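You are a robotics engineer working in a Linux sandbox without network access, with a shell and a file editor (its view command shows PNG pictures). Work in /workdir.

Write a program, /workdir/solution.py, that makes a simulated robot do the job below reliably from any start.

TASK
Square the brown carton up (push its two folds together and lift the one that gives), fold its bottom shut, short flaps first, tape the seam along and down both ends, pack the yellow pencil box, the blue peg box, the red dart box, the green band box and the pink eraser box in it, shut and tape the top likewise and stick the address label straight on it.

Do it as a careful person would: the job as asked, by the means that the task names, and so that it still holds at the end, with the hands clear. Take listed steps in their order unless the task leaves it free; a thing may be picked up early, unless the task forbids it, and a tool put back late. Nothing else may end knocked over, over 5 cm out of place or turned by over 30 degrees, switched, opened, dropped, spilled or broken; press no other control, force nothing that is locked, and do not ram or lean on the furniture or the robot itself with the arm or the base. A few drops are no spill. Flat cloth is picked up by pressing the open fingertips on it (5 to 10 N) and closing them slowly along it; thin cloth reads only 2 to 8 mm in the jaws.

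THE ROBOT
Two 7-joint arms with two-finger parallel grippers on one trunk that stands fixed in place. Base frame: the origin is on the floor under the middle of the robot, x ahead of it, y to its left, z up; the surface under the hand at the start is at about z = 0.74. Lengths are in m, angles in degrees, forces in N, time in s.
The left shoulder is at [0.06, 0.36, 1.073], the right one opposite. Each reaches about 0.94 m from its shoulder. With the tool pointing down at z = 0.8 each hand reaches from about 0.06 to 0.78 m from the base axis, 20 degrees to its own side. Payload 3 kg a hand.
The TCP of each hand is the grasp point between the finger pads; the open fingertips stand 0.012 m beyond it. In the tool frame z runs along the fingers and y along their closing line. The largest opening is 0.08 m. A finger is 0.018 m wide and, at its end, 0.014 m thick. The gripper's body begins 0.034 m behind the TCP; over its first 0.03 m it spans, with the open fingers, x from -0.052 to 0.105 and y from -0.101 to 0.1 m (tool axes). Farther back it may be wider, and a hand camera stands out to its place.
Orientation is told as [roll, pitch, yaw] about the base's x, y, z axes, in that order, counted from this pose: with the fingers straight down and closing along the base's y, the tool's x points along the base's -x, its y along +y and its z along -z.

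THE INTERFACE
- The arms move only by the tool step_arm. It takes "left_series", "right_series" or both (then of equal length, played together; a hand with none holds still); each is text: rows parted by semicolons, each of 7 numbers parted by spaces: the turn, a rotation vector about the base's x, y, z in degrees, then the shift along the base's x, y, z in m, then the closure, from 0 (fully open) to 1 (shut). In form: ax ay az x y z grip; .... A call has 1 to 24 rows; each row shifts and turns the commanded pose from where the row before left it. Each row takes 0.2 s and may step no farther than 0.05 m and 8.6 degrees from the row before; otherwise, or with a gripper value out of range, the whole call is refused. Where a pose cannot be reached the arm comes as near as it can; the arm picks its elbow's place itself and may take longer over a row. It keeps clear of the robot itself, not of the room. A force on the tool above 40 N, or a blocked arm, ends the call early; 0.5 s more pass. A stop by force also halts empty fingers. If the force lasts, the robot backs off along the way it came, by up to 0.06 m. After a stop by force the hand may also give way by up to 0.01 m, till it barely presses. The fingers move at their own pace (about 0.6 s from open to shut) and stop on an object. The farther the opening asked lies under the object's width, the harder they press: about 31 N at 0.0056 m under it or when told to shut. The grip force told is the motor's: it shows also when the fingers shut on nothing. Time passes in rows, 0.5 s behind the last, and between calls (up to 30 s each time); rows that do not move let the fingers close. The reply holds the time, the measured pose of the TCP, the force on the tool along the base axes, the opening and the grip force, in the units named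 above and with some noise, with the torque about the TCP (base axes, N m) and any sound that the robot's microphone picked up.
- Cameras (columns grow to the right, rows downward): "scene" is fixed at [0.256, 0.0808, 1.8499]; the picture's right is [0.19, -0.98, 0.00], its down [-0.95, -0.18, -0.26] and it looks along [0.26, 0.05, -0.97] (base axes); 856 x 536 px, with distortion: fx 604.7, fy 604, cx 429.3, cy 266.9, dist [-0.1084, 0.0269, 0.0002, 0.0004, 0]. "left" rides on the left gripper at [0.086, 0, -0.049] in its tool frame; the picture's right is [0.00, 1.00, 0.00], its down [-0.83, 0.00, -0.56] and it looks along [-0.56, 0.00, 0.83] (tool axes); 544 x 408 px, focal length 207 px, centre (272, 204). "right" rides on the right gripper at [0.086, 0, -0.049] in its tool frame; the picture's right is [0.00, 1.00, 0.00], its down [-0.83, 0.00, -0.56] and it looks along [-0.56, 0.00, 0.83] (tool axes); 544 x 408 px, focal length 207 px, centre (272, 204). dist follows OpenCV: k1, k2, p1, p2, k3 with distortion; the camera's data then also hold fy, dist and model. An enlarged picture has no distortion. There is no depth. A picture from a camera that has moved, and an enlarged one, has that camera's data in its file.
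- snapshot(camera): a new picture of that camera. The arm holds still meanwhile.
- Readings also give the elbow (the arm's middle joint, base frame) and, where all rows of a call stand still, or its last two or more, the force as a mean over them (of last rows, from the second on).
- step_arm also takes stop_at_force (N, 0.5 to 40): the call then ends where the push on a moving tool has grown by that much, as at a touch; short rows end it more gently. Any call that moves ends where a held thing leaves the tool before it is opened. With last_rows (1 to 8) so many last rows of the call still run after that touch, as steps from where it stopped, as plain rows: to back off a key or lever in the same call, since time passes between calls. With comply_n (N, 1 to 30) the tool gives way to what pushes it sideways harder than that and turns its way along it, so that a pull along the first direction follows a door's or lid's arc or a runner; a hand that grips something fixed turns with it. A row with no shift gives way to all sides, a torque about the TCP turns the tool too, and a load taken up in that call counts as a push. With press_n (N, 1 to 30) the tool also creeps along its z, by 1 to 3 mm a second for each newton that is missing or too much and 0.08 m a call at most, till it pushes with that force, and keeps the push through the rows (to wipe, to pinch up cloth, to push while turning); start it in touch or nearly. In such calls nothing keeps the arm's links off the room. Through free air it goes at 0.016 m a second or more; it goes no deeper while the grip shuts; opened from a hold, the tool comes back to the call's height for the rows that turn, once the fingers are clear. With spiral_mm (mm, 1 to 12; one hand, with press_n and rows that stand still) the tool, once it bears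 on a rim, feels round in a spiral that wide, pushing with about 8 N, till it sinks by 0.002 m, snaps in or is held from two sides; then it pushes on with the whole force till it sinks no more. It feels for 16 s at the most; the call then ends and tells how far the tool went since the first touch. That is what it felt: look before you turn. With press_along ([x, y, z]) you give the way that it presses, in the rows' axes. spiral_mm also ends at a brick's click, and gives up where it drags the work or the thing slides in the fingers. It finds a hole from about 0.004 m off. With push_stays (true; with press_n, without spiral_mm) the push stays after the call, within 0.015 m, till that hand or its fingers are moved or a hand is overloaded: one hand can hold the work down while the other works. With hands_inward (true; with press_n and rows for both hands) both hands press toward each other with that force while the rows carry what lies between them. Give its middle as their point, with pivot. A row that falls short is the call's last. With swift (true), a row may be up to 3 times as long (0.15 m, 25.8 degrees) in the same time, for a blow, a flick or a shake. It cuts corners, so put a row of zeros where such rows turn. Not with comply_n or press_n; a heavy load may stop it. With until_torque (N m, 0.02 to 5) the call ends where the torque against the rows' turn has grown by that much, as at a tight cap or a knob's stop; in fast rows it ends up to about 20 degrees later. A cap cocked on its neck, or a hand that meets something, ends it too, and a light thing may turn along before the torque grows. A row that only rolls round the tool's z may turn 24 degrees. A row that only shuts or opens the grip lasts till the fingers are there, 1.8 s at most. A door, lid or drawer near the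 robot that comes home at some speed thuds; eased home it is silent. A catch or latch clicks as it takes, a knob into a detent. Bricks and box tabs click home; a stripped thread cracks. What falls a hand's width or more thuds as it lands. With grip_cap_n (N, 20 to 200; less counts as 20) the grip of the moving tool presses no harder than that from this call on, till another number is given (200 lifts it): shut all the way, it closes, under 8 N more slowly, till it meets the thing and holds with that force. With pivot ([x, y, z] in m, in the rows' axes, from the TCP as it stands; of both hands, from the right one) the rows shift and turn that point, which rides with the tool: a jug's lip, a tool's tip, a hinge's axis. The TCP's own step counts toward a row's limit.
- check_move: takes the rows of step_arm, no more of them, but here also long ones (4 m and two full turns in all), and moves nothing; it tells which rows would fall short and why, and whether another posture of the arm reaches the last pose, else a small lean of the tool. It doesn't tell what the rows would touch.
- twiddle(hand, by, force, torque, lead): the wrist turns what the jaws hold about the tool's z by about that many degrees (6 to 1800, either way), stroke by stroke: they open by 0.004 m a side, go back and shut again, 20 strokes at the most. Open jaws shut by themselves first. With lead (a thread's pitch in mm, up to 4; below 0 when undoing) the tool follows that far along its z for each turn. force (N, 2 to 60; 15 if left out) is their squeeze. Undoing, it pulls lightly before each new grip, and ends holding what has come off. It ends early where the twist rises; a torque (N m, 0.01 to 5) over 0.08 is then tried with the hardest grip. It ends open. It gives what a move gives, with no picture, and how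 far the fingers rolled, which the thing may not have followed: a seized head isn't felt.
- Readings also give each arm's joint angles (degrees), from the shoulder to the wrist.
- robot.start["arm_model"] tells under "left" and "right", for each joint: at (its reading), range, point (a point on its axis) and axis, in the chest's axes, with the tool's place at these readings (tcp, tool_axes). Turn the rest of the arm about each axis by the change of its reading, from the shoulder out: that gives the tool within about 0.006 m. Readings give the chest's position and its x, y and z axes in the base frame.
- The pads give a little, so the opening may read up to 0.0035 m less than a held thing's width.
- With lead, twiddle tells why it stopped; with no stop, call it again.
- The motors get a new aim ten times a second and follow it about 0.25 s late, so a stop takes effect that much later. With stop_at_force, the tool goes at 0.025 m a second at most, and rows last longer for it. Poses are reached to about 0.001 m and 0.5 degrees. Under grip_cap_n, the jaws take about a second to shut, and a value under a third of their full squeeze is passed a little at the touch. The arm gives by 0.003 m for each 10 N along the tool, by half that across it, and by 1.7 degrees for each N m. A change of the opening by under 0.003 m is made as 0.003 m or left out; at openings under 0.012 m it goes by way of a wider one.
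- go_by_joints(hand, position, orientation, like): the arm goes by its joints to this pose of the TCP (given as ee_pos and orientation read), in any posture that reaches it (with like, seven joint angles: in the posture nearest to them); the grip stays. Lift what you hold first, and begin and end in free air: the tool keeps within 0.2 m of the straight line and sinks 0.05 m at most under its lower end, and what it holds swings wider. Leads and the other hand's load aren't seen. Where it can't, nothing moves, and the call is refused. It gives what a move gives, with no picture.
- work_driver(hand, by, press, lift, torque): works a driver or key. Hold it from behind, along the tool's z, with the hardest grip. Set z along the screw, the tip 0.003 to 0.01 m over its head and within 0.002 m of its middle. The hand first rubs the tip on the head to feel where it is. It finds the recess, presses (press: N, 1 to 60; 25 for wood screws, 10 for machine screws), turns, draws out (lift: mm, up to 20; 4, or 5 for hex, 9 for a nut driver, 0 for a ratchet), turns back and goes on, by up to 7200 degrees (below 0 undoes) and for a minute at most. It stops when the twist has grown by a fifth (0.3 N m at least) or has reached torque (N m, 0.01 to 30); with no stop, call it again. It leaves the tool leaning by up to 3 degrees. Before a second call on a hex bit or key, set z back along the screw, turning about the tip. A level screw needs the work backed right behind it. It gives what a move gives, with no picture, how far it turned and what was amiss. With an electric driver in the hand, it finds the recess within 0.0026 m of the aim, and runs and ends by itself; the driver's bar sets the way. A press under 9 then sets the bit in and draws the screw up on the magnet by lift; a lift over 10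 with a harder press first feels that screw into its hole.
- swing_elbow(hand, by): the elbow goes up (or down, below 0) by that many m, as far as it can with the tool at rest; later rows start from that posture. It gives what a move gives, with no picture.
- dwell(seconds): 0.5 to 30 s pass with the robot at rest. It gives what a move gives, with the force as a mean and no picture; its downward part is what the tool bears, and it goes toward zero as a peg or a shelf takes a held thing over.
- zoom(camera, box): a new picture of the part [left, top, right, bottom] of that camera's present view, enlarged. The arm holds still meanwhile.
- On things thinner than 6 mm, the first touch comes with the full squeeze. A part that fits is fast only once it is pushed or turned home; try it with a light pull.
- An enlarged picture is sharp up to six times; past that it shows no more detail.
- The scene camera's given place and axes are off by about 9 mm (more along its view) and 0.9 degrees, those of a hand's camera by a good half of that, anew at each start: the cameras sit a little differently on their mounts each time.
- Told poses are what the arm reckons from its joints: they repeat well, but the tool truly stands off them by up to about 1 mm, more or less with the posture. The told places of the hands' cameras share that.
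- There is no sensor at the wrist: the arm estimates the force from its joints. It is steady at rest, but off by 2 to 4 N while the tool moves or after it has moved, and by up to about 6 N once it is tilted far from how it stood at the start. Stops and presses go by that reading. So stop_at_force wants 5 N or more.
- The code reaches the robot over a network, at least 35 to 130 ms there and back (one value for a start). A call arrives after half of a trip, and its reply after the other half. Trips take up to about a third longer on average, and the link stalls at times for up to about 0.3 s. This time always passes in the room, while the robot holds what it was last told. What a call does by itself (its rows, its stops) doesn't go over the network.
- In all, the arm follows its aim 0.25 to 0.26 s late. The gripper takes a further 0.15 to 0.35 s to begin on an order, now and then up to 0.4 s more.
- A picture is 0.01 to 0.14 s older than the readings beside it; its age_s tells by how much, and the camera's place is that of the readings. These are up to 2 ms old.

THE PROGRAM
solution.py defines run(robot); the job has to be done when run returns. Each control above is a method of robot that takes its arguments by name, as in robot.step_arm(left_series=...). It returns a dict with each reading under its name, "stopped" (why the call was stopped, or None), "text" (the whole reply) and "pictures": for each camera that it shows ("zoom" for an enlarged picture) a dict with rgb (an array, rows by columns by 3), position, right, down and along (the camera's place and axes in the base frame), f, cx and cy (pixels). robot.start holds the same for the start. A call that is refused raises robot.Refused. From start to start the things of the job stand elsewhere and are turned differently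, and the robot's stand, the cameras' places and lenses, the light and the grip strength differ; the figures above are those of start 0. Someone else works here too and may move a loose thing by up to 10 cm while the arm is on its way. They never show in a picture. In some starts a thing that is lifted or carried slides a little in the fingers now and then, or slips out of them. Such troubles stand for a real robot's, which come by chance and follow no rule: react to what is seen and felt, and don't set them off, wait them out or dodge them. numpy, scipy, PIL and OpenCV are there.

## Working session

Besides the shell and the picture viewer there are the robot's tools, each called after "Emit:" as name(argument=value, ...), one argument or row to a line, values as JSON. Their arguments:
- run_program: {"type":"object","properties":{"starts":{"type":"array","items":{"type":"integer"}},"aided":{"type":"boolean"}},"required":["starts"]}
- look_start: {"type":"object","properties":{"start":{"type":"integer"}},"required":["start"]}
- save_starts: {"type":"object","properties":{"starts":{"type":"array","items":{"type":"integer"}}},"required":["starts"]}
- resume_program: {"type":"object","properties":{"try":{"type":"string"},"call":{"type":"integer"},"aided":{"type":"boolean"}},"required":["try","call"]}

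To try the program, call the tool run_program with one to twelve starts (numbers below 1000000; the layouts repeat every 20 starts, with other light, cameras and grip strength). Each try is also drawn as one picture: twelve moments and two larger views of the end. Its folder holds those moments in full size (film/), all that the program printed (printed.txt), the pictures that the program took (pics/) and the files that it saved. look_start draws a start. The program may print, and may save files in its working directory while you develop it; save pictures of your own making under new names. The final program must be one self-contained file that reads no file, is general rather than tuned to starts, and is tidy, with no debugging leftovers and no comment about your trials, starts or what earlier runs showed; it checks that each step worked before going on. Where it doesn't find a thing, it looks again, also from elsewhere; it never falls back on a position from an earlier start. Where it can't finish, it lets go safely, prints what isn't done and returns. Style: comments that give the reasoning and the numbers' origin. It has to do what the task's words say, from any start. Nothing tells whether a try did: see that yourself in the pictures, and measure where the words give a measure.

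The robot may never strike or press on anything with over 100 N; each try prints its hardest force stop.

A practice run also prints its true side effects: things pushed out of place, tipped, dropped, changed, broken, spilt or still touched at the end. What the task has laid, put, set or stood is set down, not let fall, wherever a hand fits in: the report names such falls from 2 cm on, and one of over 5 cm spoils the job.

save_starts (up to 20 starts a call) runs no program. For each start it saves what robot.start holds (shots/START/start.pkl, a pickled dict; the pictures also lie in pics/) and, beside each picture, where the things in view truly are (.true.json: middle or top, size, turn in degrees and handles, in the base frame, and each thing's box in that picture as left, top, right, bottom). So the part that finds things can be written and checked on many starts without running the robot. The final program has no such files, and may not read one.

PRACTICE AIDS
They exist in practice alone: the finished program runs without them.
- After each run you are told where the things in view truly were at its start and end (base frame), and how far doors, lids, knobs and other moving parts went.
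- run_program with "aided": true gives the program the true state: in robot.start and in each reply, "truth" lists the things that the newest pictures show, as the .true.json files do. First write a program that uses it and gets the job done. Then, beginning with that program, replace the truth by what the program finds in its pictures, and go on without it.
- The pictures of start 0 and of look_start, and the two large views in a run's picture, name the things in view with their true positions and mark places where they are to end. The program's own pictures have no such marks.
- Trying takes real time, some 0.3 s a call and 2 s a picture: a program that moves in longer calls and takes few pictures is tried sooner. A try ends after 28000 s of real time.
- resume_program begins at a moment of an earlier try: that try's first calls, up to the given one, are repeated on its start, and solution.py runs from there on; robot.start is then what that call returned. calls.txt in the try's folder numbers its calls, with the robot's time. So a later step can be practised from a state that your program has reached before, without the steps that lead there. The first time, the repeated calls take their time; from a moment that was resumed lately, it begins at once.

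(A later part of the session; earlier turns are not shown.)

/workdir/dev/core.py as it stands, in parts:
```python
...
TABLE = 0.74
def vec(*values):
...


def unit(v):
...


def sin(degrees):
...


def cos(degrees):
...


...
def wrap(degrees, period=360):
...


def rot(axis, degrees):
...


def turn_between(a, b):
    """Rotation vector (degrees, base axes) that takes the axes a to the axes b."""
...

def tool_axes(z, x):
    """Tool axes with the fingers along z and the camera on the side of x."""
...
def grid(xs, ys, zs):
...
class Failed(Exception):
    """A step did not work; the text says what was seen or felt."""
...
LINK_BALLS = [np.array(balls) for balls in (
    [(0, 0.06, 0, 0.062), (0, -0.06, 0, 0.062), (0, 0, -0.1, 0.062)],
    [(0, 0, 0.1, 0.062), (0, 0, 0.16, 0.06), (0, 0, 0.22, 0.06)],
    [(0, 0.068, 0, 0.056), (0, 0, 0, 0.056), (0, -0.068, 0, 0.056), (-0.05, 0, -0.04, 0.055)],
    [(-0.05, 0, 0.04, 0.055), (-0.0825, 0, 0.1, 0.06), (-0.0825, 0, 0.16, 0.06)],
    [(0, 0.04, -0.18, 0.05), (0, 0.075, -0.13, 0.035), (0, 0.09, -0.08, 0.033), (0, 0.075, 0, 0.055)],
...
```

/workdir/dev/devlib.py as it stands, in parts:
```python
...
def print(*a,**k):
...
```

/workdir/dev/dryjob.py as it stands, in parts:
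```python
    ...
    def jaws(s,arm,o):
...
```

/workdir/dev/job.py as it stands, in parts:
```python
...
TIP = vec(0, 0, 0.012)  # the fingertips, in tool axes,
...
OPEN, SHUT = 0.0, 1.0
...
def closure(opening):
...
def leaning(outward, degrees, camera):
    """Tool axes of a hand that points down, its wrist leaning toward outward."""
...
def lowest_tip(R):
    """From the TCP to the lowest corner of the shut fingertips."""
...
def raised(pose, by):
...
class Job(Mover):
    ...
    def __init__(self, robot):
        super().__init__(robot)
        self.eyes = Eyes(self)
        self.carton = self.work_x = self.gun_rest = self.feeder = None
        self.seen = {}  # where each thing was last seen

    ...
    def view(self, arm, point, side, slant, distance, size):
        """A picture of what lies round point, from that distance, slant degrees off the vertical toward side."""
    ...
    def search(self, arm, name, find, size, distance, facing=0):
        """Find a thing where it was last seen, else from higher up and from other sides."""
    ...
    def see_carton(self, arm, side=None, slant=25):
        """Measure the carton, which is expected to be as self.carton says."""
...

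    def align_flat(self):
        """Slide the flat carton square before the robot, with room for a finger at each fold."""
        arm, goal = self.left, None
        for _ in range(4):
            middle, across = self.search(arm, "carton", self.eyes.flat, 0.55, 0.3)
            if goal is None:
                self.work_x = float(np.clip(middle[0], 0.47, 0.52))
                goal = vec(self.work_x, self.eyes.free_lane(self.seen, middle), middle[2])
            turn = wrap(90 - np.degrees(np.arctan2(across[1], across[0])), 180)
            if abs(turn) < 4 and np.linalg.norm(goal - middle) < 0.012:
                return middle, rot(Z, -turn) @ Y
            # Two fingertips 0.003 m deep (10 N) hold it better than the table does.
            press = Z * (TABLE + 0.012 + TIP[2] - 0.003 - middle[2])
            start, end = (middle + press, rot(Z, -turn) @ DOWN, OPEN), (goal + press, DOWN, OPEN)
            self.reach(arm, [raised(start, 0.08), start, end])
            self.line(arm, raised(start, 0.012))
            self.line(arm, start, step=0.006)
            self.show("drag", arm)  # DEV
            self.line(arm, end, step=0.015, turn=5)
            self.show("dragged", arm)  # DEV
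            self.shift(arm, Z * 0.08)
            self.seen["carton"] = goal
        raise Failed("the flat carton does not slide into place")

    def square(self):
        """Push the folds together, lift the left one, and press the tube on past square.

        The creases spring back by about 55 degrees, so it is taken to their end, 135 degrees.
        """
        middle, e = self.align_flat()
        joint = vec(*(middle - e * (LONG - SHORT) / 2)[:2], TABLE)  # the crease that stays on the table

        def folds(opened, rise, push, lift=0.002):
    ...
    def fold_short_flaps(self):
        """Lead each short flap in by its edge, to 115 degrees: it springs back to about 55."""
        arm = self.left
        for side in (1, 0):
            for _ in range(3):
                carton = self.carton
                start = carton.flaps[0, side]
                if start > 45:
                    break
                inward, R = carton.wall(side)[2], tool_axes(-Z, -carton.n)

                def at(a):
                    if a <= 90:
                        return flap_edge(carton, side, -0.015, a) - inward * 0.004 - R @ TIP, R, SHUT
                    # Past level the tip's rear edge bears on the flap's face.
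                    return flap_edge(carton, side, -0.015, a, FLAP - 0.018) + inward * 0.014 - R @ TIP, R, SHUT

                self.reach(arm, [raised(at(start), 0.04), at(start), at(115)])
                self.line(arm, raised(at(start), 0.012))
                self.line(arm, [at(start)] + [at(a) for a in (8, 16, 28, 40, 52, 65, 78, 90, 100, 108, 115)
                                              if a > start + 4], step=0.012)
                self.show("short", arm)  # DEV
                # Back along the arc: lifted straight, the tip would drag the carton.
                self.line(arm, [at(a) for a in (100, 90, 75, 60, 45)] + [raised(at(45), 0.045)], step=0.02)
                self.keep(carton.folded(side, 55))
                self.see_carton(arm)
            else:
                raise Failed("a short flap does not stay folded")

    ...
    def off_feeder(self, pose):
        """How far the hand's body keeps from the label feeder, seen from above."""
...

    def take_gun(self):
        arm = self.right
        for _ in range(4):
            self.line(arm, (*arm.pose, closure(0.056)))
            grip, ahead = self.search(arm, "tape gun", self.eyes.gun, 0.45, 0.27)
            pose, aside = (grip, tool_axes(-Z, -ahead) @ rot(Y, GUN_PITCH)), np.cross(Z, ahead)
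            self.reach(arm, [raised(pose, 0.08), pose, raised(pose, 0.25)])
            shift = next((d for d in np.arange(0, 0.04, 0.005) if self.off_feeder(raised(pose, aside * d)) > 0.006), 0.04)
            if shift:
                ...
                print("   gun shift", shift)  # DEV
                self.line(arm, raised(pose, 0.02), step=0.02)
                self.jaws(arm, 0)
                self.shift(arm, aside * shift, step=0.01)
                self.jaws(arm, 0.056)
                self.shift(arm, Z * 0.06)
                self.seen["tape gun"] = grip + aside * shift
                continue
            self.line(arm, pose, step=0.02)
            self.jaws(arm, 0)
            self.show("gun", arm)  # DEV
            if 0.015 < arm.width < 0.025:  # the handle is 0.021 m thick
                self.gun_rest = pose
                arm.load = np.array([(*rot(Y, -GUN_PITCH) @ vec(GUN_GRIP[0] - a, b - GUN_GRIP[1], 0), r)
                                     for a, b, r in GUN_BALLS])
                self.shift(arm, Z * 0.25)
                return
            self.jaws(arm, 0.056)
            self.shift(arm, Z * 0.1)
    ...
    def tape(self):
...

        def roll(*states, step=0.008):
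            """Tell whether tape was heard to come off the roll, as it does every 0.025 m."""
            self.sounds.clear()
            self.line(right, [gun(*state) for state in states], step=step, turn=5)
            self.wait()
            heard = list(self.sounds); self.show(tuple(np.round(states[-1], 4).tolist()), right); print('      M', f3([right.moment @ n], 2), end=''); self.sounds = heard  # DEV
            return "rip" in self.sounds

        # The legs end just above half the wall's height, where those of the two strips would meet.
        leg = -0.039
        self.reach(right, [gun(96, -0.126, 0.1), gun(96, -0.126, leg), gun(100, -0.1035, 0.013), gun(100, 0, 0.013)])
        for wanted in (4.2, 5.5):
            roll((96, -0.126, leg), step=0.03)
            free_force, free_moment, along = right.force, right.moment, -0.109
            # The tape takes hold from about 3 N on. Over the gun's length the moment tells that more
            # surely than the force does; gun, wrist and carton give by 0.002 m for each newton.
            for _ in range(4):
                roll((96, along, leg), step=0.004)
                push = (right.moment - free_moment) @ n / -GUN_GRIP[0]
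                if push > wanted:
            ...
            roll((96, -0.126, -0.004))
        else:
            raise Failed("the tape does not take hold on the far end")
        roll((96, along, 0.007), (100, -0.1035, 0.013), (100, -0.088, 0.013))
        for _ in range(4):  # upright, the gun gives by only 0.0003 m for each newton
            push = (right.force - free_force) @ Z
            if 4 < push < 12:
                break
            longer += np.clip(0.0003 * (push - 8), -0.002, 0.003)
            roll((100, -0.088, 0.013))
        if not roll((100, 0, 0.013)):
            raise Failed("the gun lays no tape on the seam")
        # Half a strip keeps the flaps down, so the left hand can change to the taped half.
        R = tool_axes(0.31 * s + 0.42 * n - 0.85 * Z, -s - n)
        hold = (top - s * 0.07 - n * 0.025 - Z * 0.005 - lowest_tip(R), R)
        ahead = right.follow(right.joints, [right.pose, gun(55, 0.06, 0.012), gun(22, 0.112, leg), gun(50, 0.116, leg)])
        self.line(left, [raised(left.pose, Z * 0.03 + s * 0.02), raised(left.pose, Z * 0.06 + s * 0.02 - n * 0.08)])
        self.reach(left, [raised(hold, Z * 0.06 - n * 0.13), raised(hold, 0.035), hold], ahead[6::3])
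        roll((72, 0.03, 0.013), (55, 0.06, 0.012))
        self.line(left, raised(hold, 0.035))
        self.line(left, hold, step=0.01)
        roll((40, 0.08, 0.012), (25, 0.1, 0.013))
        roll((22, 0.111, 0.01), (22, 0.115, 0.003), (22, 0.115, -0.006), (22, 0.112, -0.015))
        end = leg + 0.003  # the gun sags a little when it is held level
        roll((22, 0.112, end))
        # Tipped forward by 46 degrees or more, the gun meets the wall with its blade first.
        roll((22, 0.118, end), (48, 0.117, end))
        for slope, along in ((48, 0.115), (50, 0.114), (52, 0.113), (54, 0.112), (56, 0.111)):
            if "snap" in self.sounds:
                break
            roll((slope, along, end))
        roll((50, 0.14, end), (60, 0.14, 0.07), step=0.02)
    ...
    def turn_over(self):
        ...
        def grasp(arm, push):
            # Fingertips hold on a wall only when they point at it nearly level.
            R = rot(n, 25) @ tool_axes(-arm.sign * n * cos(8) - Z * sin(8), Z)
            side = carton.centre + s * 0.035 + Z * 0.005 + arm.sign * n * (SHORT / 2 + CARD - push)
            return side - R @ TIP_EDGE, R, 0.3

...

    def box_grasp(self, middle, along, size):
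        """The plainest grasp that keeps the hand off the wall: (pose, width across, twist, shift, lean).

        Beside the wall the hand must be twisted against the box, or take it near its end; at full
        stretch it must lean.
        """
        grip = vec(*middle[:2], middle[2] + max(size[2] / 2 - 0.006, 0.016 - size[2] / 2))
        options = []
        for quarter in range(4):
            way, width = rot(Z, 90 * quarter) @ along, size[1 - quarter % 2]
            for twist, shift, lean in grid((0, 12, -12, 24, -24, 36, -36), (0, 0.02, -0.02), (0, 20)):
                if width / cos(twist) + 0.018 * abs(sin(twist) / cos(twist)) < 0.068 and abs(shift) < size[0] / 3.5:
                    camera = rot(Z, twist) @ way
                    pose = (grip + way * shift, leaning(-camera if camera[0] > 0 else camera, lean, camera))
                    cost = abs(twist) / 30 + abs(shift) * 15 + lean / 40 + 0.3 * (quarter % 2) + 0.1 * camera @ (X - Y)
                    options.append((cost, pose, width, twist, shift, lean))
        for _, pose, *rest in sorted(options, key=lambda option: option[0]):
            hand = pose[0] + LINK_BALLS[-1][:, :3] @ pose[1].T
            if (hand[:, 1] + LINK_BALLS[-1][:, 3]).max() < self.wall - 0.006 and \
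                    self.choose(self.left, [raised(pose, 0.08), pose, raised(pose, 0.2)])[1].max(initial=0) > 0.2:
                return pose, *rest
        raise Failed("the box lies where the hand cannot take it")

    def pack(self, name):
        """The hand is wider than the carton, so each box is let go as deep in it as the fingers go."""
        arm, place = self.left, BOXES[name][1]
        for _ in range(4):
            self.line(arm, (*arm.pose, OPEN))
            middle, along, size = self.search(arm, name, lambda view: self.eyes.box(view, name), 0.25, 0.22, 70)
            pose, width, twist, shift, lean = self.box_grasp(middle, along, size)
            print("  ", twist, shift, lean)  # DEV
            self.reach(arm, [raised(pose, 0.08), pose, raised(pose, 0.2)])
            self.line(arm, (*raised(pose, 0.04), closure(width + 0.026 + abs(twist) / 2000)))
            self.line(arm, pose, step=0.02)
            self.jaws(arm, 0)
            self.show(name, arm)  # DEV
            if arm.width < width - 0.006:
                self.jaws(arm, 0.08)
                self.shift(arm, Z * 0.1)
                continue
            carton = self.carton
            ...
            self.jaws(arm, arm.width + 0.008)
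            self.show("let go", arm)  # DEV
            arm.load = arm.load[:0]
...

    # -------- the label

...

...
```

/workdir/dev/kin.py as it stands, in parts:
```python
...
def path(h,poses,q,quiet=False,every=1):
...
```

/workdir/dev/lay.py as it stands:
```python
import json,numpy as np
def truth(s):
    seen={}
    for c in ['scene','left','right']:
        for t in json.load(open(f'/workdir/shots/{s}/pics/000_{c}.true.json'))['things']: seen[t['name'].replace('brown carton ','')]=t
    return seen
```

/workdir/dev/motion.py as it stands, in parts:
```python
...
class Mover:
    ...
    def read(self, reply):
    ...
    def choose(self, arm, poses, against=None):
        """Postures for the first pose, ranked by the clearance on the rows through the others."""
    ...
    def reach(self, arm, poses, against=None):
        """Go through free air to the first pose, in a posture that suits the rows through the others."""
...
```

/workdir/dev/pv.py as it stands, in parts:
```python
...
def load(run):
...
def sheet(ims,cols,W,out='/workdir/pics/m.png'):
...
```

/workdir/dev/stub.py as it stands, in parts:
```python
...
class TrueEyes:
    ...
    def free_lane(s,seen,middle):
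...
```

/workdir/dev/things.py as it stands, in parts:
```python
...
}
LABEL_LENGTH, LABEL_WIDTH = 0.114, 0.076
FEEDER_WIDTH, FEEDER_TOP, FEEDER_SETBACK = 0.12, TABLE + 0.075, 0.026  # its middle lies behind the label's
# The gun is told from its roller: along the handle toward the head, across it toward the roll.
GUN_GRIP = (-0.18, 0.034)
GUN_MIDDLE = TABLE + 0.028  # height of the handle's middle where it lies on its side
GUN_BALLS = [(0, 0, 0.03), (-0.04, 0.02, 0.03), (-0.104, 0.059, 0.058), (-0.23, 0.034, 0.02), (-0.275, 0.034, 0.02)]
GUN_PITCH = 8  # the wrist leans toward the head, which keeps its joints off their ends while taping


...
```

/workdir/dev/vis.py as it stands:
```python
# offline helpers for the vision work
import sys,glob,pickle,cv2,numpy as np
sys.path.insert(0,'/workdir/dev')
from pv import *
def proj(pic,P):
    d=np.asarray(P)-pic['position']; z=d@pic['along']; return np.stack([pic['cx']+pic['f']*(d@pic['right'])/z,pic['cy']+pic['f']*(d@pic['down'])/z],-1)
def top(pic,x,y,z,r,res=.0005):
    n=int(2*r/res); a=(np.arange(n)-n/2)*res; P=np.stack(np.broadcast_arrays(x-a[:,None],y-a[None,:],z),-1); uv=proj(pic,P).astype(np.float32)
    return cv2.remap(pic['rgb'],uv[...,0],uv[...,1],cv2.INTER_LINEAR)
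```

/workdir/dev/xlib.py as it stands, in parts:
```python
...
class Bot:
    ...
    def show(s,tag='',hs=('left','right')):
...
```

```bash
cd /workdir; cat runs/073_start13/log.txt | head -30; grep -A8 "^## 1" runs/073_start11/log.txt runs/073_start2/log.txt | cut -c1-170; python3 - <<'E'
import sys; sys.path.insert(0,'dev')
from vis import *
for r in ('073_start13','073_start11','073_start2','073_start0','073_start6'):
    print(r,[ (np.round(v['answer'][0][:2],3).tolist(), round(np.degrees(np.arctan2(*v['answer'][1][1::-1])))) for v in load(r) if v.get('kind')=='flat' and v['answer']])
E
```

```text
## 0 look round t=2
  !way right (25,-8,-1,137,15,47,-49) (29,-8,-5,137,14,47,-48)
  wall 0.548 leaflet 0.7110339806694084
## 1 square the carton t=22
[drag] |L (508,-24,764) e(0.3,-0.5,2.9) F(-2.8,1.3,7.1) w79.9
[dragged] |L (510,-2,764) e(1.4,-1.4,2.8) F(-0.2,-1.0,5.4) w79.9
[drag] |L (507,-6,764) e(0.6,-0.8,2.8) F(-0.8,0.3,6.0) w79.9
[dragged] |L (509,-1,764) e(0.8,-0.9,2.9) F(1.0,-1.1,6.1) w79.7
[drag] |L (505,-3,764) e(0.5,-0.8,2.7) F(-1.8,1.3,5.9) w79.9
[dragged] |L (509,-2,764) e(0.9,-1.2,2.7) F(0.8,0.6,5.1) w79.9
[drag] |L (507,-2,764) e(0.3,-0.1,3.1) F(-2.8,3.8,7.5) w79.9
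[dragged] |L (509,-2,764) e(0.7,-1.4,2.7) F(-0.6,-0.1,5.0) w79.7
ABORT the flat carton does not slide into place
[] |L (508,0,841) e(-0.1,0.8,-0.2) F(-0.5,0.7,0.9) w79.9 |R (450,-420,1080) e(-0.2,0.2,-0.1) F(1.1,0.6,-0.4) w79.9
   q (38,25,1,122,-0,33,39) (-11,-27,2,145,1,63,17)
    {'back wall': 178.0} [[0.511, 0.068, 0.742], -92.0, 0]
runs/073_start11/log.txt:## 1 square the carton t=22
runs/073_start11/log.txt-[drag] |L (490,11,764) e(0.2,0.0,3.1) F(-2.5,2.1,7.4) w79.8
runs/073_start11/log.txt-[dragged] |L (491,-16,764) e(1.3,-0.3,3.3) F(1.6,1.8,4.1) w79.8
runs/073_start11/log.txt-[push] |L (484,164,754) e(0.2,9.0,-0.1) F(-1.8,21.5,2.5) w56.0 |R (502,-194,754) e(0.7,-9.4,-0.2) F(1.9,-22.7,2.4) w56.0
runs/073_start11/log.txt-[32] |L (483,160,817) e(-0.5,4.0,-0.8) F(-2.2,11.8,0.0) w56.0 |R (501,-197,784) e(0.1,-4.8,-1.4) F(0.9,-10.9,-1.7) w56.0
runs/073_start11/log.txt-[143] |L (491,39,938) e(1.1,3.1,2.8) F(-2.7,8.5,4.1) w56.0 |R (498,-112,871) e(1.1,-2.8,0.0) F(2.6,-9.1,1.4) w56.0
runs/073_start11/log.txt-  !way left (66,-4,-10,131,-32,43,77) (55,-4,1,131,-31,43,76)
runs/073_start11/log.txt-   carton (0.497,-0.067) d(2,2) yaw 2.7 skew 13.9 (0,0,0,0)  
runs/073_start11/log.txt-## 2 stand it bottom up t=64
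--
runs/073_start2/log.txt:## 1 square the carton t=22
runs/073_start2/log.txt-[drag] |L (553,117,764) e(0.3,-0.4,3.1) F(-2.7,2.0,9.0) w79.9
runs/073_start2/log.txt-[dragged] |L (522,132,764) e(1.8,-0.3,3.1) F(2.6,-2.0,6.5) w79.6
runs/073_start2/log.txt-[push] |L (530,311,755) e(1.3,8.9,0.5) F(2.3,22.1,-0.5) w56.2 |R (516,-48,754) e(0.9,-9.5,-0.5) F(-2.3,-20.9,-0.6) w56.2
runs/073_start2/log.txt-[32] |L (529,307,819) e(0.4,4.2,0.5) F(1.0,11.0,1.5) w56.2 |R (515,-50,784) e(0.1,-4.9,-1.2) F(-1.7,-10.9,-2.6) w56.2
runs/073_start2/log.txt-[143] |L (526,189,938) e(1.8,6.5,2.8) F(0.6,11.2,4.9) w56.2 |R (519,33,868) e(1.3,-5.7,-2.9) F(-2.9,-14.5,-7.4) w56.2
runs/073_start2/log.txt-   carton (0.519,0.052) d(-1,-26) yaw -1.5 skew 16.8 (0,0,-0,0)  
runs/073_start2/log.txt-## 2 stand it bottom up t=66
runs/073_start2/log.txt-[pinch] |L (410,-4,883) e(0.2,-0.3,-0.1) F(0.8,-0.6,1.3) w3.2
--
runs/073_start2/log.txt:## 10 pack the pink eraser box t=422
runs/073_start2/log.txt-   0.0 0.0 0.0
runs/073_start2/log.txt-[pink eraser box] |L (653,425,764) e(0.0,0.0,-0.1) F(0.7,0.0,-1.4) w38.9
runs/073_start2/log.txt-  !way left (42,3,-6,132,0,45,-57) (37,3,-1,132,-0,45,-57)
runs/073_start2/log.txt-[let go] |L (477,53,873) e(0.4,0.1,-0.3) F(2.0,-0.4,0.9) w46.8
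runs/073_start2/log.txt-  !way left (32,2,-0,121,0,57,-61) (37,2,-5,121,0,57,-61)
runs/073_start2/log.txt-   carton (0.521,0.050) d(0,0) yaw -3.1 skew -0.3 (0,1,-0,1)  
runs/073_start2/log.txt:## 11 fold the top shut t=448
runs/073_start2/log.txt-[short] |L (559,63,825) e(-0.7,-0.3,2.7) F(-3.4,0.0,6.0) w0.0
runs/073_start2/log.txt-  !way left (32,2,-0,121,0,57,-61) (28,2,4,121,-0,57,-61)
runs/073_start2/log.txt-   carton (0.521,0.050) d(-1,-0) yaw -3.1 skew -0.6 (0,55,-0,1)  
runs/073_start2/log.txt-  !way left (27,-5,12,144,2,41,-55) (31,-5,8,144,2,40,-55)
runs/073_start2/log.txt-[short] |L (486,68,825) e(1.4,-0.2,2.8) F(1.2,-0.1,7.3) w0.0
runs/073_start2/log.txt-  !way left (35,1,-3,121,0,57,-61) (22,2,11,121,-0,57,-61)
runs/073_start2/log.txt-   carton (0.522,0.050) d(1,0) yaw -3.1 skew -0.3 (55,55,-0,1)  
runs/073_start2/log.txt-[held] |L (525,84,844) e(1.4,0.0,1.4) F(0.6,-1.5,2.7) w69.5
--
runs/073_start2/log.txt:## 12 tape the top t=519
runs/073_start2/log.txt-   carton (0.517,0.052) d(-1,-0) yaw -1.1 skew -0.4 (90,90,90,90)  
runs/073_start2/log.txt-ABORT the arm was stopped: stopped in row 4 (right hand): the force on the tool passed its limit at 40 N (the readings are from after the stop); t
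runs/073_start2/log.txt-[] |L (444,52,850) e(0.2,-1.9,5.1) F(0.4,-1.9,3.9) w0.0 |R (548,-174,799) e(0.0,0.0,0.0) F(0.0,1.1,-0.1) w56.2
runs/073_start2/log.txt-   q (40,13,-3,144,-25,15,60) (-10,30,29,126,-21,37,32)
runs/073_start2/log.txt-    {} [[0.518, 0.124, 0.787], -1.0, 90]
073_start13 [([0.508, -0.024], 73), ([0.506, -0.005], 81), ([0.505, -0.002], 84), ([0.507, -0.002], 85)]
073_start11 [([0.49, 0.011], 130), ([0.493, -0.016], 93)]
073_start2 [([0.553, 0.118], 78), ([0.522, 0.131], 88)]
073_start0 [([0.469, 0.119], 67), ([0.468, 0.127], 79), ([0.469, 0.127], 86), ([0.47, 0.127], 89)]
073_start6 [([0.561, -0.074], 117), ([0.526, -0.002], 90)]
```

```bash
cd /workdir; python3 - <<'E'
import sys; sys.path.insert(0,'dev')
from vis import *
o=[]
for n in (145,189):
    im=cv2.imread(f'runs/076_start11/pics/{n}_right.png')[...,::-1]
    c=im[240:408,170:440]; o.append(c); o.append((255*(c/255.)**.5).astype(np.uint8))
sheet(o,2,700)
E
grep -n "right" runs/073_start6/pics/*.json -l | wc -l
```

```text
44
```

View /workdir/pics/m.png

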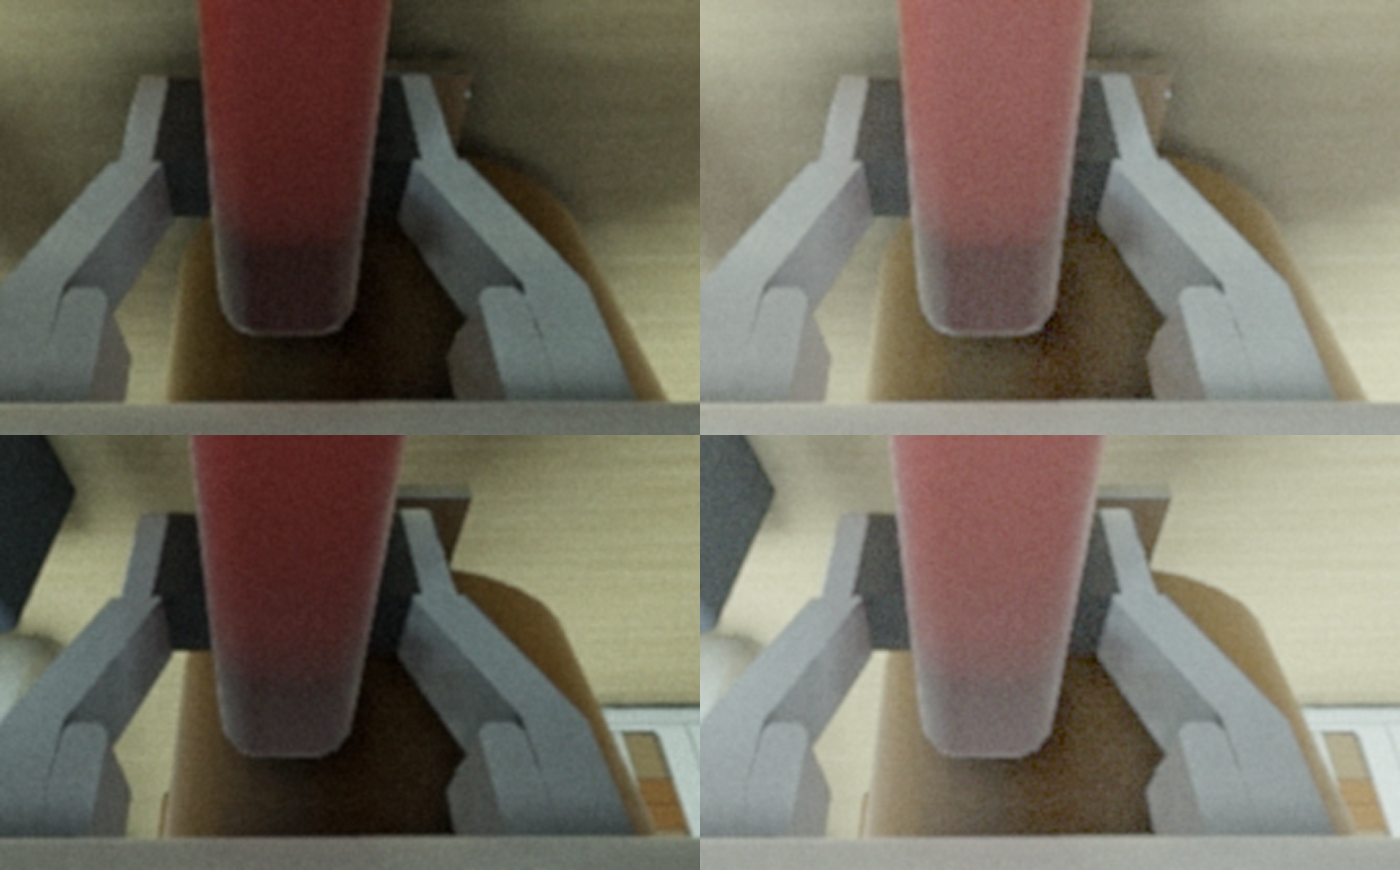

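```bash
cd /workdir; cat > dev/vision.py <<'E'


# ---------------------------------------------------------------- seeing

CAMERA_PLACE = vec(0.086, 0, -0.049)  # in tool axes, as told
CAMERA_AXES = np.c_[Y, vec(-0.827, 0, -0.562), vec(-0.562, 0, 0.827)]  # right, down, along
PICTURE, FOCAL = vec(544, 408), 207.0


class View:
    """A hand camera's picture. mount, shared by all its views, holds the true less the told place and turn."""

    def __init__(self, arm, picture, mount):
        self.arm, self.tool, self.mount = arm.name, arm.measured, mount
        self.rgb = picture["rgb"].astype(np.float32)
        self.f, self.middle = picture["f"], vec(picture["cx"], picture["cy"])
        self.told = (np.array(picture["position"]), np.c_[picture["right"], picture["down"], picture["along"]])

    def camera(self, mount=None):
        mount = self.mount if mount is None else mount
        R = self.tool[1]
        return self.told[0] + R @ mount[:3], Rotation.from_rotvec(R @ mount[3:]).as_matrix() @ self.told[1]

    def pixels(self, points, mount=None):
        place, axes = self.camera(mount)
        d = (points - place) @ axes
        return self.middle + self.f * d[..., :2] / np.maximum(d[..., 2:], 1e-3)

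    def rays(self, pixels, mount=None):
        d = (pixels - self.middle) / self.f
        return np.concatenate([d, np.ones_like(d[..., :1])], -1) @ self.camera(mount)[1].T

    def on_level(self, pixels, z, mount=None):
        """Where the rays through pixels meet the height z."""
        place, rays = self.camera(mount)[0], self.rays(pixels, mount)
        return place + rays * ((z - place[2]) / np.minimum(rays[..., 2:], -1e-3))


def hues(rgb):
    """Logarithms of red over green and of green over blue, which shade leaves alone."""
    r, g, b = np.moveaxis(np.log(rgb + 4), -1, 0)
    return r - g, g - b


def robust_line(x, y, tolerance):
    """Slope and offset of the line that most points lie on, and their share."""
    i, j = np.random.default_rng(0).integers(len(x), size=(2, 200))
    slopes = (y[i] - y[j]) / (x[i] - x[j] + 1e-9)
    near = np.abs(y - y[i, None] - slopes[:, None] * (x - x[i, None])) < tolerance
    best = near[near.sum(1).argmax()]
    return np.polyfit(x[best], y[best], 1), best.mean()


class Eyes:
    """Finds things in the hand cameras' pictures. Each finder gives None where it is not sure."""

    def __init__(self, robot):
        self.robot = robot
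        self.mounts = {"left": np.zeros(6), "right": np.zeros(6)}

    def look(self, arm, point=None, size=None):
        """The whole picture, or an enlarged part that is size wide at point."""
        if point is None:
            picture = self.robot.snapshot(camera=arm.name)["pictures"][arm.name]
        else:
            d = ((point - arm.measured[0]) @ arm.measured[1] - CAMERA_PLACE) @ CAMERA_AXES
            half = PICTURE / 2 * min(1, FOCAL * size / d[2] / PICTURE[0])
            middle = np.clip(PICTURE / 2 + FOCAL * d[:2] / d[2], half, PICTURE - half)
            box = np.r_[middle - half, middle + half].round().astype(int).tolist()
            picture = self.robot.zoom(camera=arm.name, box=box)["pictures"]["zoom"]
        return View(arm, picture, self.mounts[arm.name])

    def handle(self, view):
        """The held gun's handle in tool axes: its front end, and axes with x toward its tail.

        It runs up the middle of the picture, and its width in each row tells how near it is.
        """
        warm, yellow = hues(cv2.GaussianBlur(view.rgb, (0, 0), 1.5))
        red = cv2.morphologyEx((warm - 0.8 * np.abs(yellow) > 0.12).astype(np.uint8), cv2.MORPH_CLOSE, np.ones((1, 25)))
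        rows = np.arange(4, 300, 2)  # farther down it lies in the hand's shade
        if red[rows].any(1).mean() < 0.6:
            return None
        column = int(np.median(np.nonzero(red[200:300, 222:322])[1])) + 222
        edges = []
        for k in (-1, 1):
            line, share = robust_line(rows, column + k * (red[rows, column::k].argmin(1) - 0.5), 1.5)
            if share < 0.5:
                return None
            edges.append(np.c_[np.polyval(line, rows), rows])
        if (edges[1] - edges[0])[:, 0].min() < 40:
            return None
        P, R = view.tool
        place = (view.camera()[0] - P) @ R
        left, right = (view.rays(edge) @ R for edge in edges)
        spine = place + (left + right) / 2 * (GUN_HANDLE / (right - left)[:, 1:2])
        slope, height = np.polyfit(spine[:, 0], spine[:, 2], 1)
        # Its end is grey, the roll behind it brown.
        rows = np.arange(320, 392)
        columns = np.polyval(np.polyfit(edges[0][:, 1], (edges[0] + edges[1])[:, 0] / 2, 1), rows).round().astype(int)
        tone = np.mean([yellow[rows, np.clip(columns + d, 0, 543)] for d in range(-12, 13)], 0)
        row = 3 + (tone[6:] - tone[:-6]).argmax()
        ray = view.rays(vec(columns[row], rows[row])) @ R
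        end = place + ray * (height + slope * place[0] - place[2]) / (ray[2] - slope * ray[0])
        return end * vec(1, 0, 1), rot(Y, -np.degrees(np.arctan(slope)))
E
sed -i 's/^GUN_GRIP = (-0.18, 0.034)/GUN_GRIP = (-0.174, 0.034)  # as near to its middle of mass as the handle goes\nGUN_HANDLE = 0.022  # its thickness between the jaws/' dev/things.py
sed -i '/^CAMERA_PLACE = vec(0.086, 0, -0.049)$/d' dev/job.py
cat > dev/off.py <<'E'
# offline: the final code's namespace + saved views
import sys,json,types; sys.path.insert(0,'/workdir/dev')
from vis import *
for _f in ('core','things','vision'): exec(compile(open(f'/workdir/dev/{_f}.py').read(),_f+'.py','exec'))
np.set_printoptions(precision=4, suppress=True, linewidth=200)
def f3(v,n=1): return '('+','.join(f'{x:.{n}f}' for x in v)+')'
def mkview(v,mount=None):
    w=View(types.SimpleNamespace(name=v['arm'],measured=v['pose']),v['pic'],np.zeros(6) if mount is None else mount); w.rec=v; return w
def pngview(f):
    p=json.load(open(f[:-3]+'json')); p['rgb']=cv2.imread(f)[...,::-1]; C=np.c_[p['right'],p['down'],p['along']]; R=C@CAMERA_AXES.T
    return mkview(dict(arm='right',pose=(np.array(p['position'])-R@CAMERA_PLACE,R),pic=p))
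E
python3 - <<'E'
exec(open('/workdir/dev/off.py').read())
e=Eyes(None)
for f in sorted(glob.glob('runs/076_start11/pics/*right.png')):
    o=e.handle(pngview(f)); print(f[-13:-10],o and (f3(o[0]*1e3),round(turn_between(np.eye(3),o[1])[1],1)))
E
```

```text
145 ('(-22.2,0.0,-15.8)', np.float64(-9.3))
148 ('(-26.2,0.0,-13.8)', np.float64(-5.0))
152 ('(-29.6,0.0,-12.4)', np.float64(-3.3))
155 ('(-29.3,0.0,-12.5)', np.float64(-3.4))
159 ('(-28.7,0.0,-12.7)', np.float64(-3.9))
162 ('(-28.1,0.0,-13.2)', np.float64(-4.6))
165 ('(-28.7,0.0,-12.7)', np.float64(-4.0))
169 ('(-30.8,0.0,-12.0)', np.float64(-3.3))
172 ('(-33.2,0.0,-11.3)', np.float64(-2.6))
175 ('(-33.1,0.0,-10.9)', np.float64(-2.1))
179 ('(-35.6,0.0,-10.1)', np.float64(-1.4))
182 ('(-36.6,0.0,-9.8)', np.float64(-1.1))
185 ('(-36.0,0.0,-9.6)', np.float64(-0.7))
189 ('(-37.3,0.0,-9.1)', np.float64(-0.3))
192 None
```

```bash
cd /workdir; python3 - <<'E'
import re
s=open('dev/vision.py').read()
s=s.replace("""        # Its end is grey, the roll behind it brown.
""","""        height -= 0.01  # its rounded back stands so far over its widest part
        # Its end is grey, the roll behind it brown.
""")
open('dev/vision.py','w').write(s)

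s=open('dev/job.py').read()
# ---- align_flat
a=s.index("    def align_flat(self):"); b=s.index("    def square(self):")
s=s[:a]+'''    def align_flat(self):
        """Slide the flat carton square before the robot, with room for a finger at each fold."""
        arm, goal = self.left, None
        for _ in range(7):
            middle, across = self.search(arm, "carton", self.eyes.flat, 0.55, 0.3)
            if goal is None:
                self.work_x = float(np.clip(middle[0], 0.47, 0.52))
                goal = vec(self.work_x, self.eyes.free_lane(self.seen, middle), middle[2])
            turn = wrap(90 - np.degrees(np.arctan2(across[1], across[0])), 180)
            if abs(turn) < 4 and np.linalg.norm(goal - middle) < 0.012:
                return middle, rot(Z, -turn) @ Y
            # Two fingertips 0.004 m deep (10 N) hold it better than the table does. They stand in line
            # with the creases, where it is equally thick under both.
            press, R = Z * (TABLE + 0.012 + TIP[2] - 0.004 - middle[2]), tool_axes(-Z, -Y)
            start, end = (middle + press, rot(Z, -turn) @ R, OPEN), (goal + press, R, OPEN)
            self.reach(arm, [raised(start, 0.08), start, end])
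            self.line(arm, raised(start, 0.014))
            self.line(arm, start, step=0.006)
            self.show("drag", arm)  # DEV
            self.line(arm, [end, end], step=0.015, turn=5)
            self.show("dragged", arm)  # DEV
            self.shift(arm, Z * 0.08)
            self.seen["carton"] = goal
        raise Failed("the flat carton does not slide into place")

'''+s[b:]
# ---- gun
a=s.index("    def take_gun(self):"); b=s.index("        def roll(*states")
s=s[:a]+'''    def holding(self, roller, axes):
        """The right hand's pose that puts the gun's roller there; the axes have x toward its tail, y toward its roll."""
        R = axes @ self.gun_in_hand[1].T
        return roller - R @ self.gun_in_hand[0], R

    def tipped(self, roller, axes):
        """The hand's poses while the lying gun is tipped up about its nose, and then lifted.

        Lifted level, its weight (4 N, 0.065 m from the fingers) would swing it round in a weak grip.
        """
        nose = roller + axes @ vec(-0.012, 0, GUN_MIDDLE - TABLE)
        turns = [rot(axes[:, 1], a) for a in np.linspace(0, 45, 7)]
        poses = [self.holding(nose + Q @ (roller - nose), Q @ axes) for Q in turns]
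        return poses + [raised(poses[-1], 0.1)]

    def take_gun(self):
        arm = self.right
        for _ in range(5):
            self.line(arm, (*arm.pose, closure(0.056)))
            roller, ahead = self.search(arm, "tape gun", self.eyes.gun, 0.45, 0.27)
            self.gun_in_hand = GUN_IN_HAND
            aside, way = np.cross(Z, ahead), self.tipped(roller, tool_axes(-Z, -ahead))
            pose = way[0]
            self.reach(arm, [raised(pose, 0.08)] + way)
            shift = next((d for d in np.arange(0, 0.04, 0.005) if self.off_feeder(raised(pose, aside * d)) > 0.006), 0.04)
            if shift:
                # The hand's body would land on the label feeder: draw the gun aside by the top of its handle.
                print("   gun shift", shift)  # DEV
                self.line(arm, raised(pose, 0.02), step=0.01)
                self.jaws(arm, 0)
                self.shift(arm, aside * shift, step=0.01)
                self.jaws(arm, 0.056)
                self.shift(arm, Z * 0.06)
                self.seen["tape gun"] = self.seen["tape gun"] + aside * shift
                continue
            self.line(arm, pose, step=0.01)
            self.jaws(arm, 0)
            self.show("gun", arm)  # DEV
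            self.handle_at_grasp = self.eyes.handle(self.eyes.look(arm))
            if abs(arm.width - GUN_HANDLE) < 0.004 and self.handle_at_grasp:
                self.gun_rest = (roller, tool_axes(-Z, -ahead))
                arm.load = np.array([(*(GUN_IN_HAND[0] + GUN_IN_HAND[1] @ vec(-a, b, 0)), r) for a, b, r in GUN_BALLS])
                self.line(arm, way[1:], step=0.015, turn=4)
                self.show("lifted", arm)  # DEV
                return
            self.jaws(arm, 0.056)
            self.shift(arm, Z * 0.1)
        raise Failed("the fingers do not get hold of the tape gun")

    def sight_gun(self):
        """See how the gun has moved in the fingers since they shut on it; tell whether it can be used so."""
        handle = self.eyes.handle(self.eyes.look(self.right))
        if handle is None:
            return False
        end, Q = handle[0], handle[1] @ self.handle_at_grasp[1].T
        self.gun_in_hand = (end + Q @ (GUN_IN_HAND[0] - self.handle_at_grasp[0]), Q @ GUN_IN_HAND[1])
        print("   in hand", f3((end - self.handle_at_grasp[0]) * 1e3), f3(turn_between(np.eye(3), Q)))  # DEV
        return np.linalg.norm(self.gun_in_hand[0] - GUN_IN_HAND[0]) < 0.03

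    def return_gun(self):
        arm, way = self.right, self.tipped(*self.gun_rest)[::-1]
        self.reach(arm, way)
        self.line(arm, way[1:], step=0.015, turn=4)
        self.show("laid", arm)  # DEV
        self.jaws(arm, 0.056)
        arm.load, self.gun_rest = arm.load[:0], None
        self.shift(arm, Z * 0.15)

    def tape(self):
        """Roll one strip up the far end, along the seam and down the near end, and cut it there."""
        left, right = self.left, self.right
        carton = self.see_carton(right, unit(self.carton.n - 0.6 * self.carton.s), 45)
        top, s, n = carton.top, carton.s, carton.n

        def gun(slope, along, up):
            """The roller's axis along and up from the top's middle; slope 90 is upright, 0 level, handle to the robot."""
            return self.holding(top + s * along + Z * up - n * 0.001, tool_axes(-n, s * cos(slope) + Z * sin(slope)))

'''+s[b:]
s=s.replace('''        self.reach(right, [gun(96, -0.126, 0.1), gun(96, -0.126, leg), gun(100, -0.1035, 0.013), gun(100, 0, 0.013)])
''','''        for _ in range(3):
            self.take_gun()
            self.reach(right, [gun(96, -0.126, 0.1), gun(96, -0.126, leg), gun(100, -0.1035, 0.013), gun(100, 0, 0.013)])
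            if self.sight_gun():
                break
            self.return_gun()
        else:
            raise Failed("the tape gun does not stay put in the fingers")
''')
s=s.replace('''            longer += np.clip(0.0003 * (push - 8), -0.002, 0.003)
''','''            top = top + Z * np.clip(0.0003 * (push - 8), -0.002, 0.003)
''')
s=s.replace('''        roll((40, 0.08, 0.012), (25, 0.1, 0.013))
        roll((22, 0.111, 0.01), (22, 0.115, 0.003), (22, 0.115, -0.006), (22, 0.112, -0.015))
''','''        self.sight_gun()
        roll((40, 0.08, 0.012), (25, 0.1, 0.013))
        # Round the edge without bearing on it, or the roller would hang there.
        roll((22, 0.111, 0.011), (22, 0.118, 0.003), (22, 0.118, -0.012))
        roll((22, 0.112, -0.014), step=0.004)
''')
s=s.replace("        self.carton = self.work_x = self.gun_rest = self.feeder = None\n","        self.carton = self.work_x = self.feeder = None\n        self.gun_rest = self.gun_in_hand = self.handle_at_grasp = None\n")
# ---- turn over
s=s.replace("R = rot(n, 25) @ tool_axes(-arm.sign * n * cos(8)","R = rot(n, 32) @ tool_axes(-arm.sign * n * cos(8)")
s=s.replace("side = carton.centre + s * 0.035 + Z * 0.005 +","# So high up and so near the end that rises, the hand's body passes over the gun and the boxes.\n            side = carton.centre + s * 0.055 + Z * 0.018 +")
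# ---- boxes
a=s.index("    def box_grasp(self"); b=s.index("    # -------- the label")
s=s[:a]+'''    def reach_box(self, middle, along, size):
        """Go over a box for the plainest grasp that keeps the hand off the wall: (pose, width, twist, shift, lean).

        Beside the wall the hand must be twisted against the box, or take it near its end; at full
        stretch it must lean.
        """
        options = []
        for quarter in range(4):
            way, width = rot(Z, 90 * quarter) @ along, size[1 - quarter % 2]
            for twist, shift, lean in grid((0, 12, -12, 24, -24, 36, -36), (0, 0.02, -0.02), (0, 20)):
                if width / cos(twist) + 0.018 * abs(sin(twist) / cos(twist)) < 0.068 and abs(shift) < size[0] / 3.5:
                    camera = rot(Z, twist) @ way
                    R = leaning(-camera if camera[0] > 0 else camera, lean, camera)
                    # The fingertips stay over the tray's rim, or they would drag the tray as they shut.
                    z = max(middle[2] + size[2] / 2 - 0.006, TRAY_RIM + 0.0015 - lowest_tip(R)[2])
                    cost = abs(twist) / 30 + abs(shift) * 15 + lean / 40 + 0.3 * (quarter % 2) + 0.1 * camera @ (X - Y)
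                    options.append((cost, (vec(*middle[:2], z) + way * shift, R), width, twist, shift, lean))
        for _, pose, *rest in sorted(options, key=lambda option: option[0]):
            hand, way = pose[0] + LINK_BALLS[-1][:, :3] @ pose[1].T, [raised(pose, 0.08), pose, raised(pose, 0.2)]
            if (hand[:, 1] + LINK_BALLS[-1][:, 3]).max() < self.wall - 0.006 and \\
                    self.choose(self.left, way)[1].max(initial=0) > 0.2:
                try:
                    self.reach(self.left, way)
                except NoWay:
                    continue
                return pose, *rest
        raise Failed("the box lies where the hand cannot take it")

'''+s[s.index("    def pack(self"):]
s=s.replace('''            pose, width, twist, shift, lean = self.box_grasp(middle, along, size)
            print("  ", twist, shift, lean)  # DEV
            self.reach(arm, [raised(pose, 0.08), pose, raised(pose, 0.2)])
''','''            pose, width, twist, shift, lean = self.reach_box(middle, along, size)
            print("  ", twist, shift, lean)  # DEV
''').replace('''            self.line(arm, pose, step=0.02)
            self.jaws(arm, 0)
            self.show(name, arm)''','''            self.line(arm, pose, step=0.01)
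            self.jaws(arm, 0)
            self.show(name, arm)''')
s=s.replace("self.eyes = Eyes(self)","self.eyes = Eyes(robot)")
open('dev/job.py','w').write(s)

s=open('dev/things.py').read()
s=s.replace('''GUN_PITCH = 8  # the wrist leans toward the head, which keeps its joints off their ends while taping
''','''# The wrist leans toward the head by 8 degrees, which keeps its joints off their ends while taping.
GUN_IN_HAND = (rot(Y, -8) @ vec(GUN_GRIP[0], -GUN_GRIP[1], 0), rot(Y, -8))  # roller and axes, in tool axes
''').replace("LABEL_LENGTH, LABEL","TRAY_RIM = TABLE + 0.012\nLABEL_LENGTH, LABEL")
open('dev/things.py','w').write(s)
E
cat dev/dryjob.py dev/fake.py dev/dryall.sh
```

```text
import sys,time,pickle; sys.path.insert(0,'/workdir/dev'); import fake,numpy as np
from lay import truth
ns={'DRY':1}; exec(open('/workdir/solution.py').read(),ns); globals().update(ns)
Mover.look=lambda *a,**k:None; Mover.show=lambda *a:None; Mover.q=lambda *a:None
def go(i):
    T=truth(i); st=pickle.load(open(f'/workdir/shots/{i}/start.pkl','rb'))
    if 'brown carton' not in T: T['brown carton']=dict(centre=[.43,.03,.742],yaw=-90)
    lab=T['address label']['centre']; fl=T['brown carton']['centre']
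    T.setdefault('red tape gun',dict(centre=[lab[0]-.01,lab[1]+.18,.769],yaw=0))
    T.setdefault('carton leaflet',dict(centre=[fl[0]+.31,0,.87],yaw=-90))
    T.setdefault('grey stock tray',dict(centre=[.46,.36,.746],yaw=4,size=[.225,.27,.012]))
    class E(TrueEyes):
        def __init__(s,job): s.job=job; s.known=T; s.k=0
        def look(s,*a): v=View(); v.T=T; return v
        def save(s,*a,**k): pass
        def flat(s,v):
            s.k+=1
            return s._flat(T) if s.k==1 else (s.job.seen['carton'],Y)
        def carton(s,v,g): return g
        def label(s,v): t=T['address label']; return np.array(t['centre']),heading(wrap(t['yaw']+90,180))
    ns['Eyes']=E
    r=fake.make(ns,st['left_joint angles'],st['right_joint angles'],0,0)
    J=ns['Job']; oj=ns['Mover'].jaws
    def jaws(s,arm,o):
        oj(s,arm,o)
        if o==0: arm.width=.02 if 'tape' in s.now else next((b[0][1] for k,b in BOXES.items() if k in s.now),.003)
    J.jaws=jaws
    t=time.time(); ns['run'](r); print('LAYOUT',i,'cpu',round(time.time()-t),'robot',round(r.t),'calls',r.calls)
for i in sys.argv[1:]: go(int(i))
"""kinematic stand-in for the robot: dry runs of motion code"""
import numpy as np,re
def make(ns,ql,qr,gl=1,gr=1):
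    Arm,Rotation,DOWN=ns['Arm'],ns['Rotation'],ns['DOWN']
    class Fake:
        class Refused(Exception): pass
        def __init__(s):
            s.a={h:Arm(h,np.array([0,0,1.073])) for h in('left','right')}; s.q={'left':np.array(ql,float),'right':np.array(qr,float)}; s.g={'left':gl,'right':gr}; s.start={}; s.t=0; s.calls=0
            s.cmd={h:s.fk(h) for h in s.a}
        def fk(s,h): o,a=s.a[h].links(s.q[h]); return o[6],a[6]
        def rep(s):
            s.calls+=1; r={'chest position':[0,0,1.073],'text':'','stopped':None,'time':s.t}
            for h in s.a:
                p,R=s.fk(h); r[h+'_ee_pos']=p; r[h+'_orientation']=Rotation.from_matrix(R@DOWN).as_euler('xyz',degrees=True); r[h+'_joint angles']=s.q[h]; r[h+'_ft_force']=[0,0,0]; r[h+'_moment']=[0,0,0]; r[h+'_width']=.08*(1-s.g[h]); r[h+'_gripper_force']=0
            return r
        def dwell(s,seconds): s.t+=seconds; return s.rep()
        def go_by_joints(s,hand,position,orientation,like): s.t+=1+np.abs(s.q[hand]-like).max()/60; s.q[hand]=np.array(like); s.cmd[hand]=s.fk(hand); return s.rep()
        def step_arm(s,**k):
            for h in s.a:
                if h+'_series' in k:
                    P=[s.cmd[h]]; rows=k[h+'_series'].split(';')
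                    for row in rows:
                        v=np.array(row.split(),float); assert np.linalg.norm(v[:3])<=8.6 and np.linalg.norm(v[3:6])<=.05 and 0<=v[6]<=1,row
                        P.append((P[-1][0]+v[3:6],Rotation.from_rotvec(v[:3],degrees=True).as_matrix()@P[-1][1])); s.g[h]=v[6]
                    s.q[h]=s.a[h].follow(s.q[h],P)[-1]; s.cmd[h]=P[-1]
            s.t+=.5+.2*len(rows); return s.rep()
    return Fake()
cd /workdir; (python3 dev/dryjob.py 0 1 2 3 4 5 6 7 8 9 > /tmp/a.txt 2>&1 & python3 dev/dryjob.py 10 11 12 13 14 15 16 17 18 19 > /tmp/b.txt 2>&1; wait); cat /tmp/a.txt /tmp/b.txt | awk '/^##/{s=$2} /LAYOUT/{printf "%s:%s/%s ",$2,$4,$6} /ABORT|Error/{print "\n"s": "$0} /!plan.*\(.*-[0-9]\.[0-9][0-9][,)].*->/{print "\n"s": "substr($0,1,110)} /!audit/&&s!=12{print "\n"s": "substr($0,1,120)}' | cut -c1-250
```

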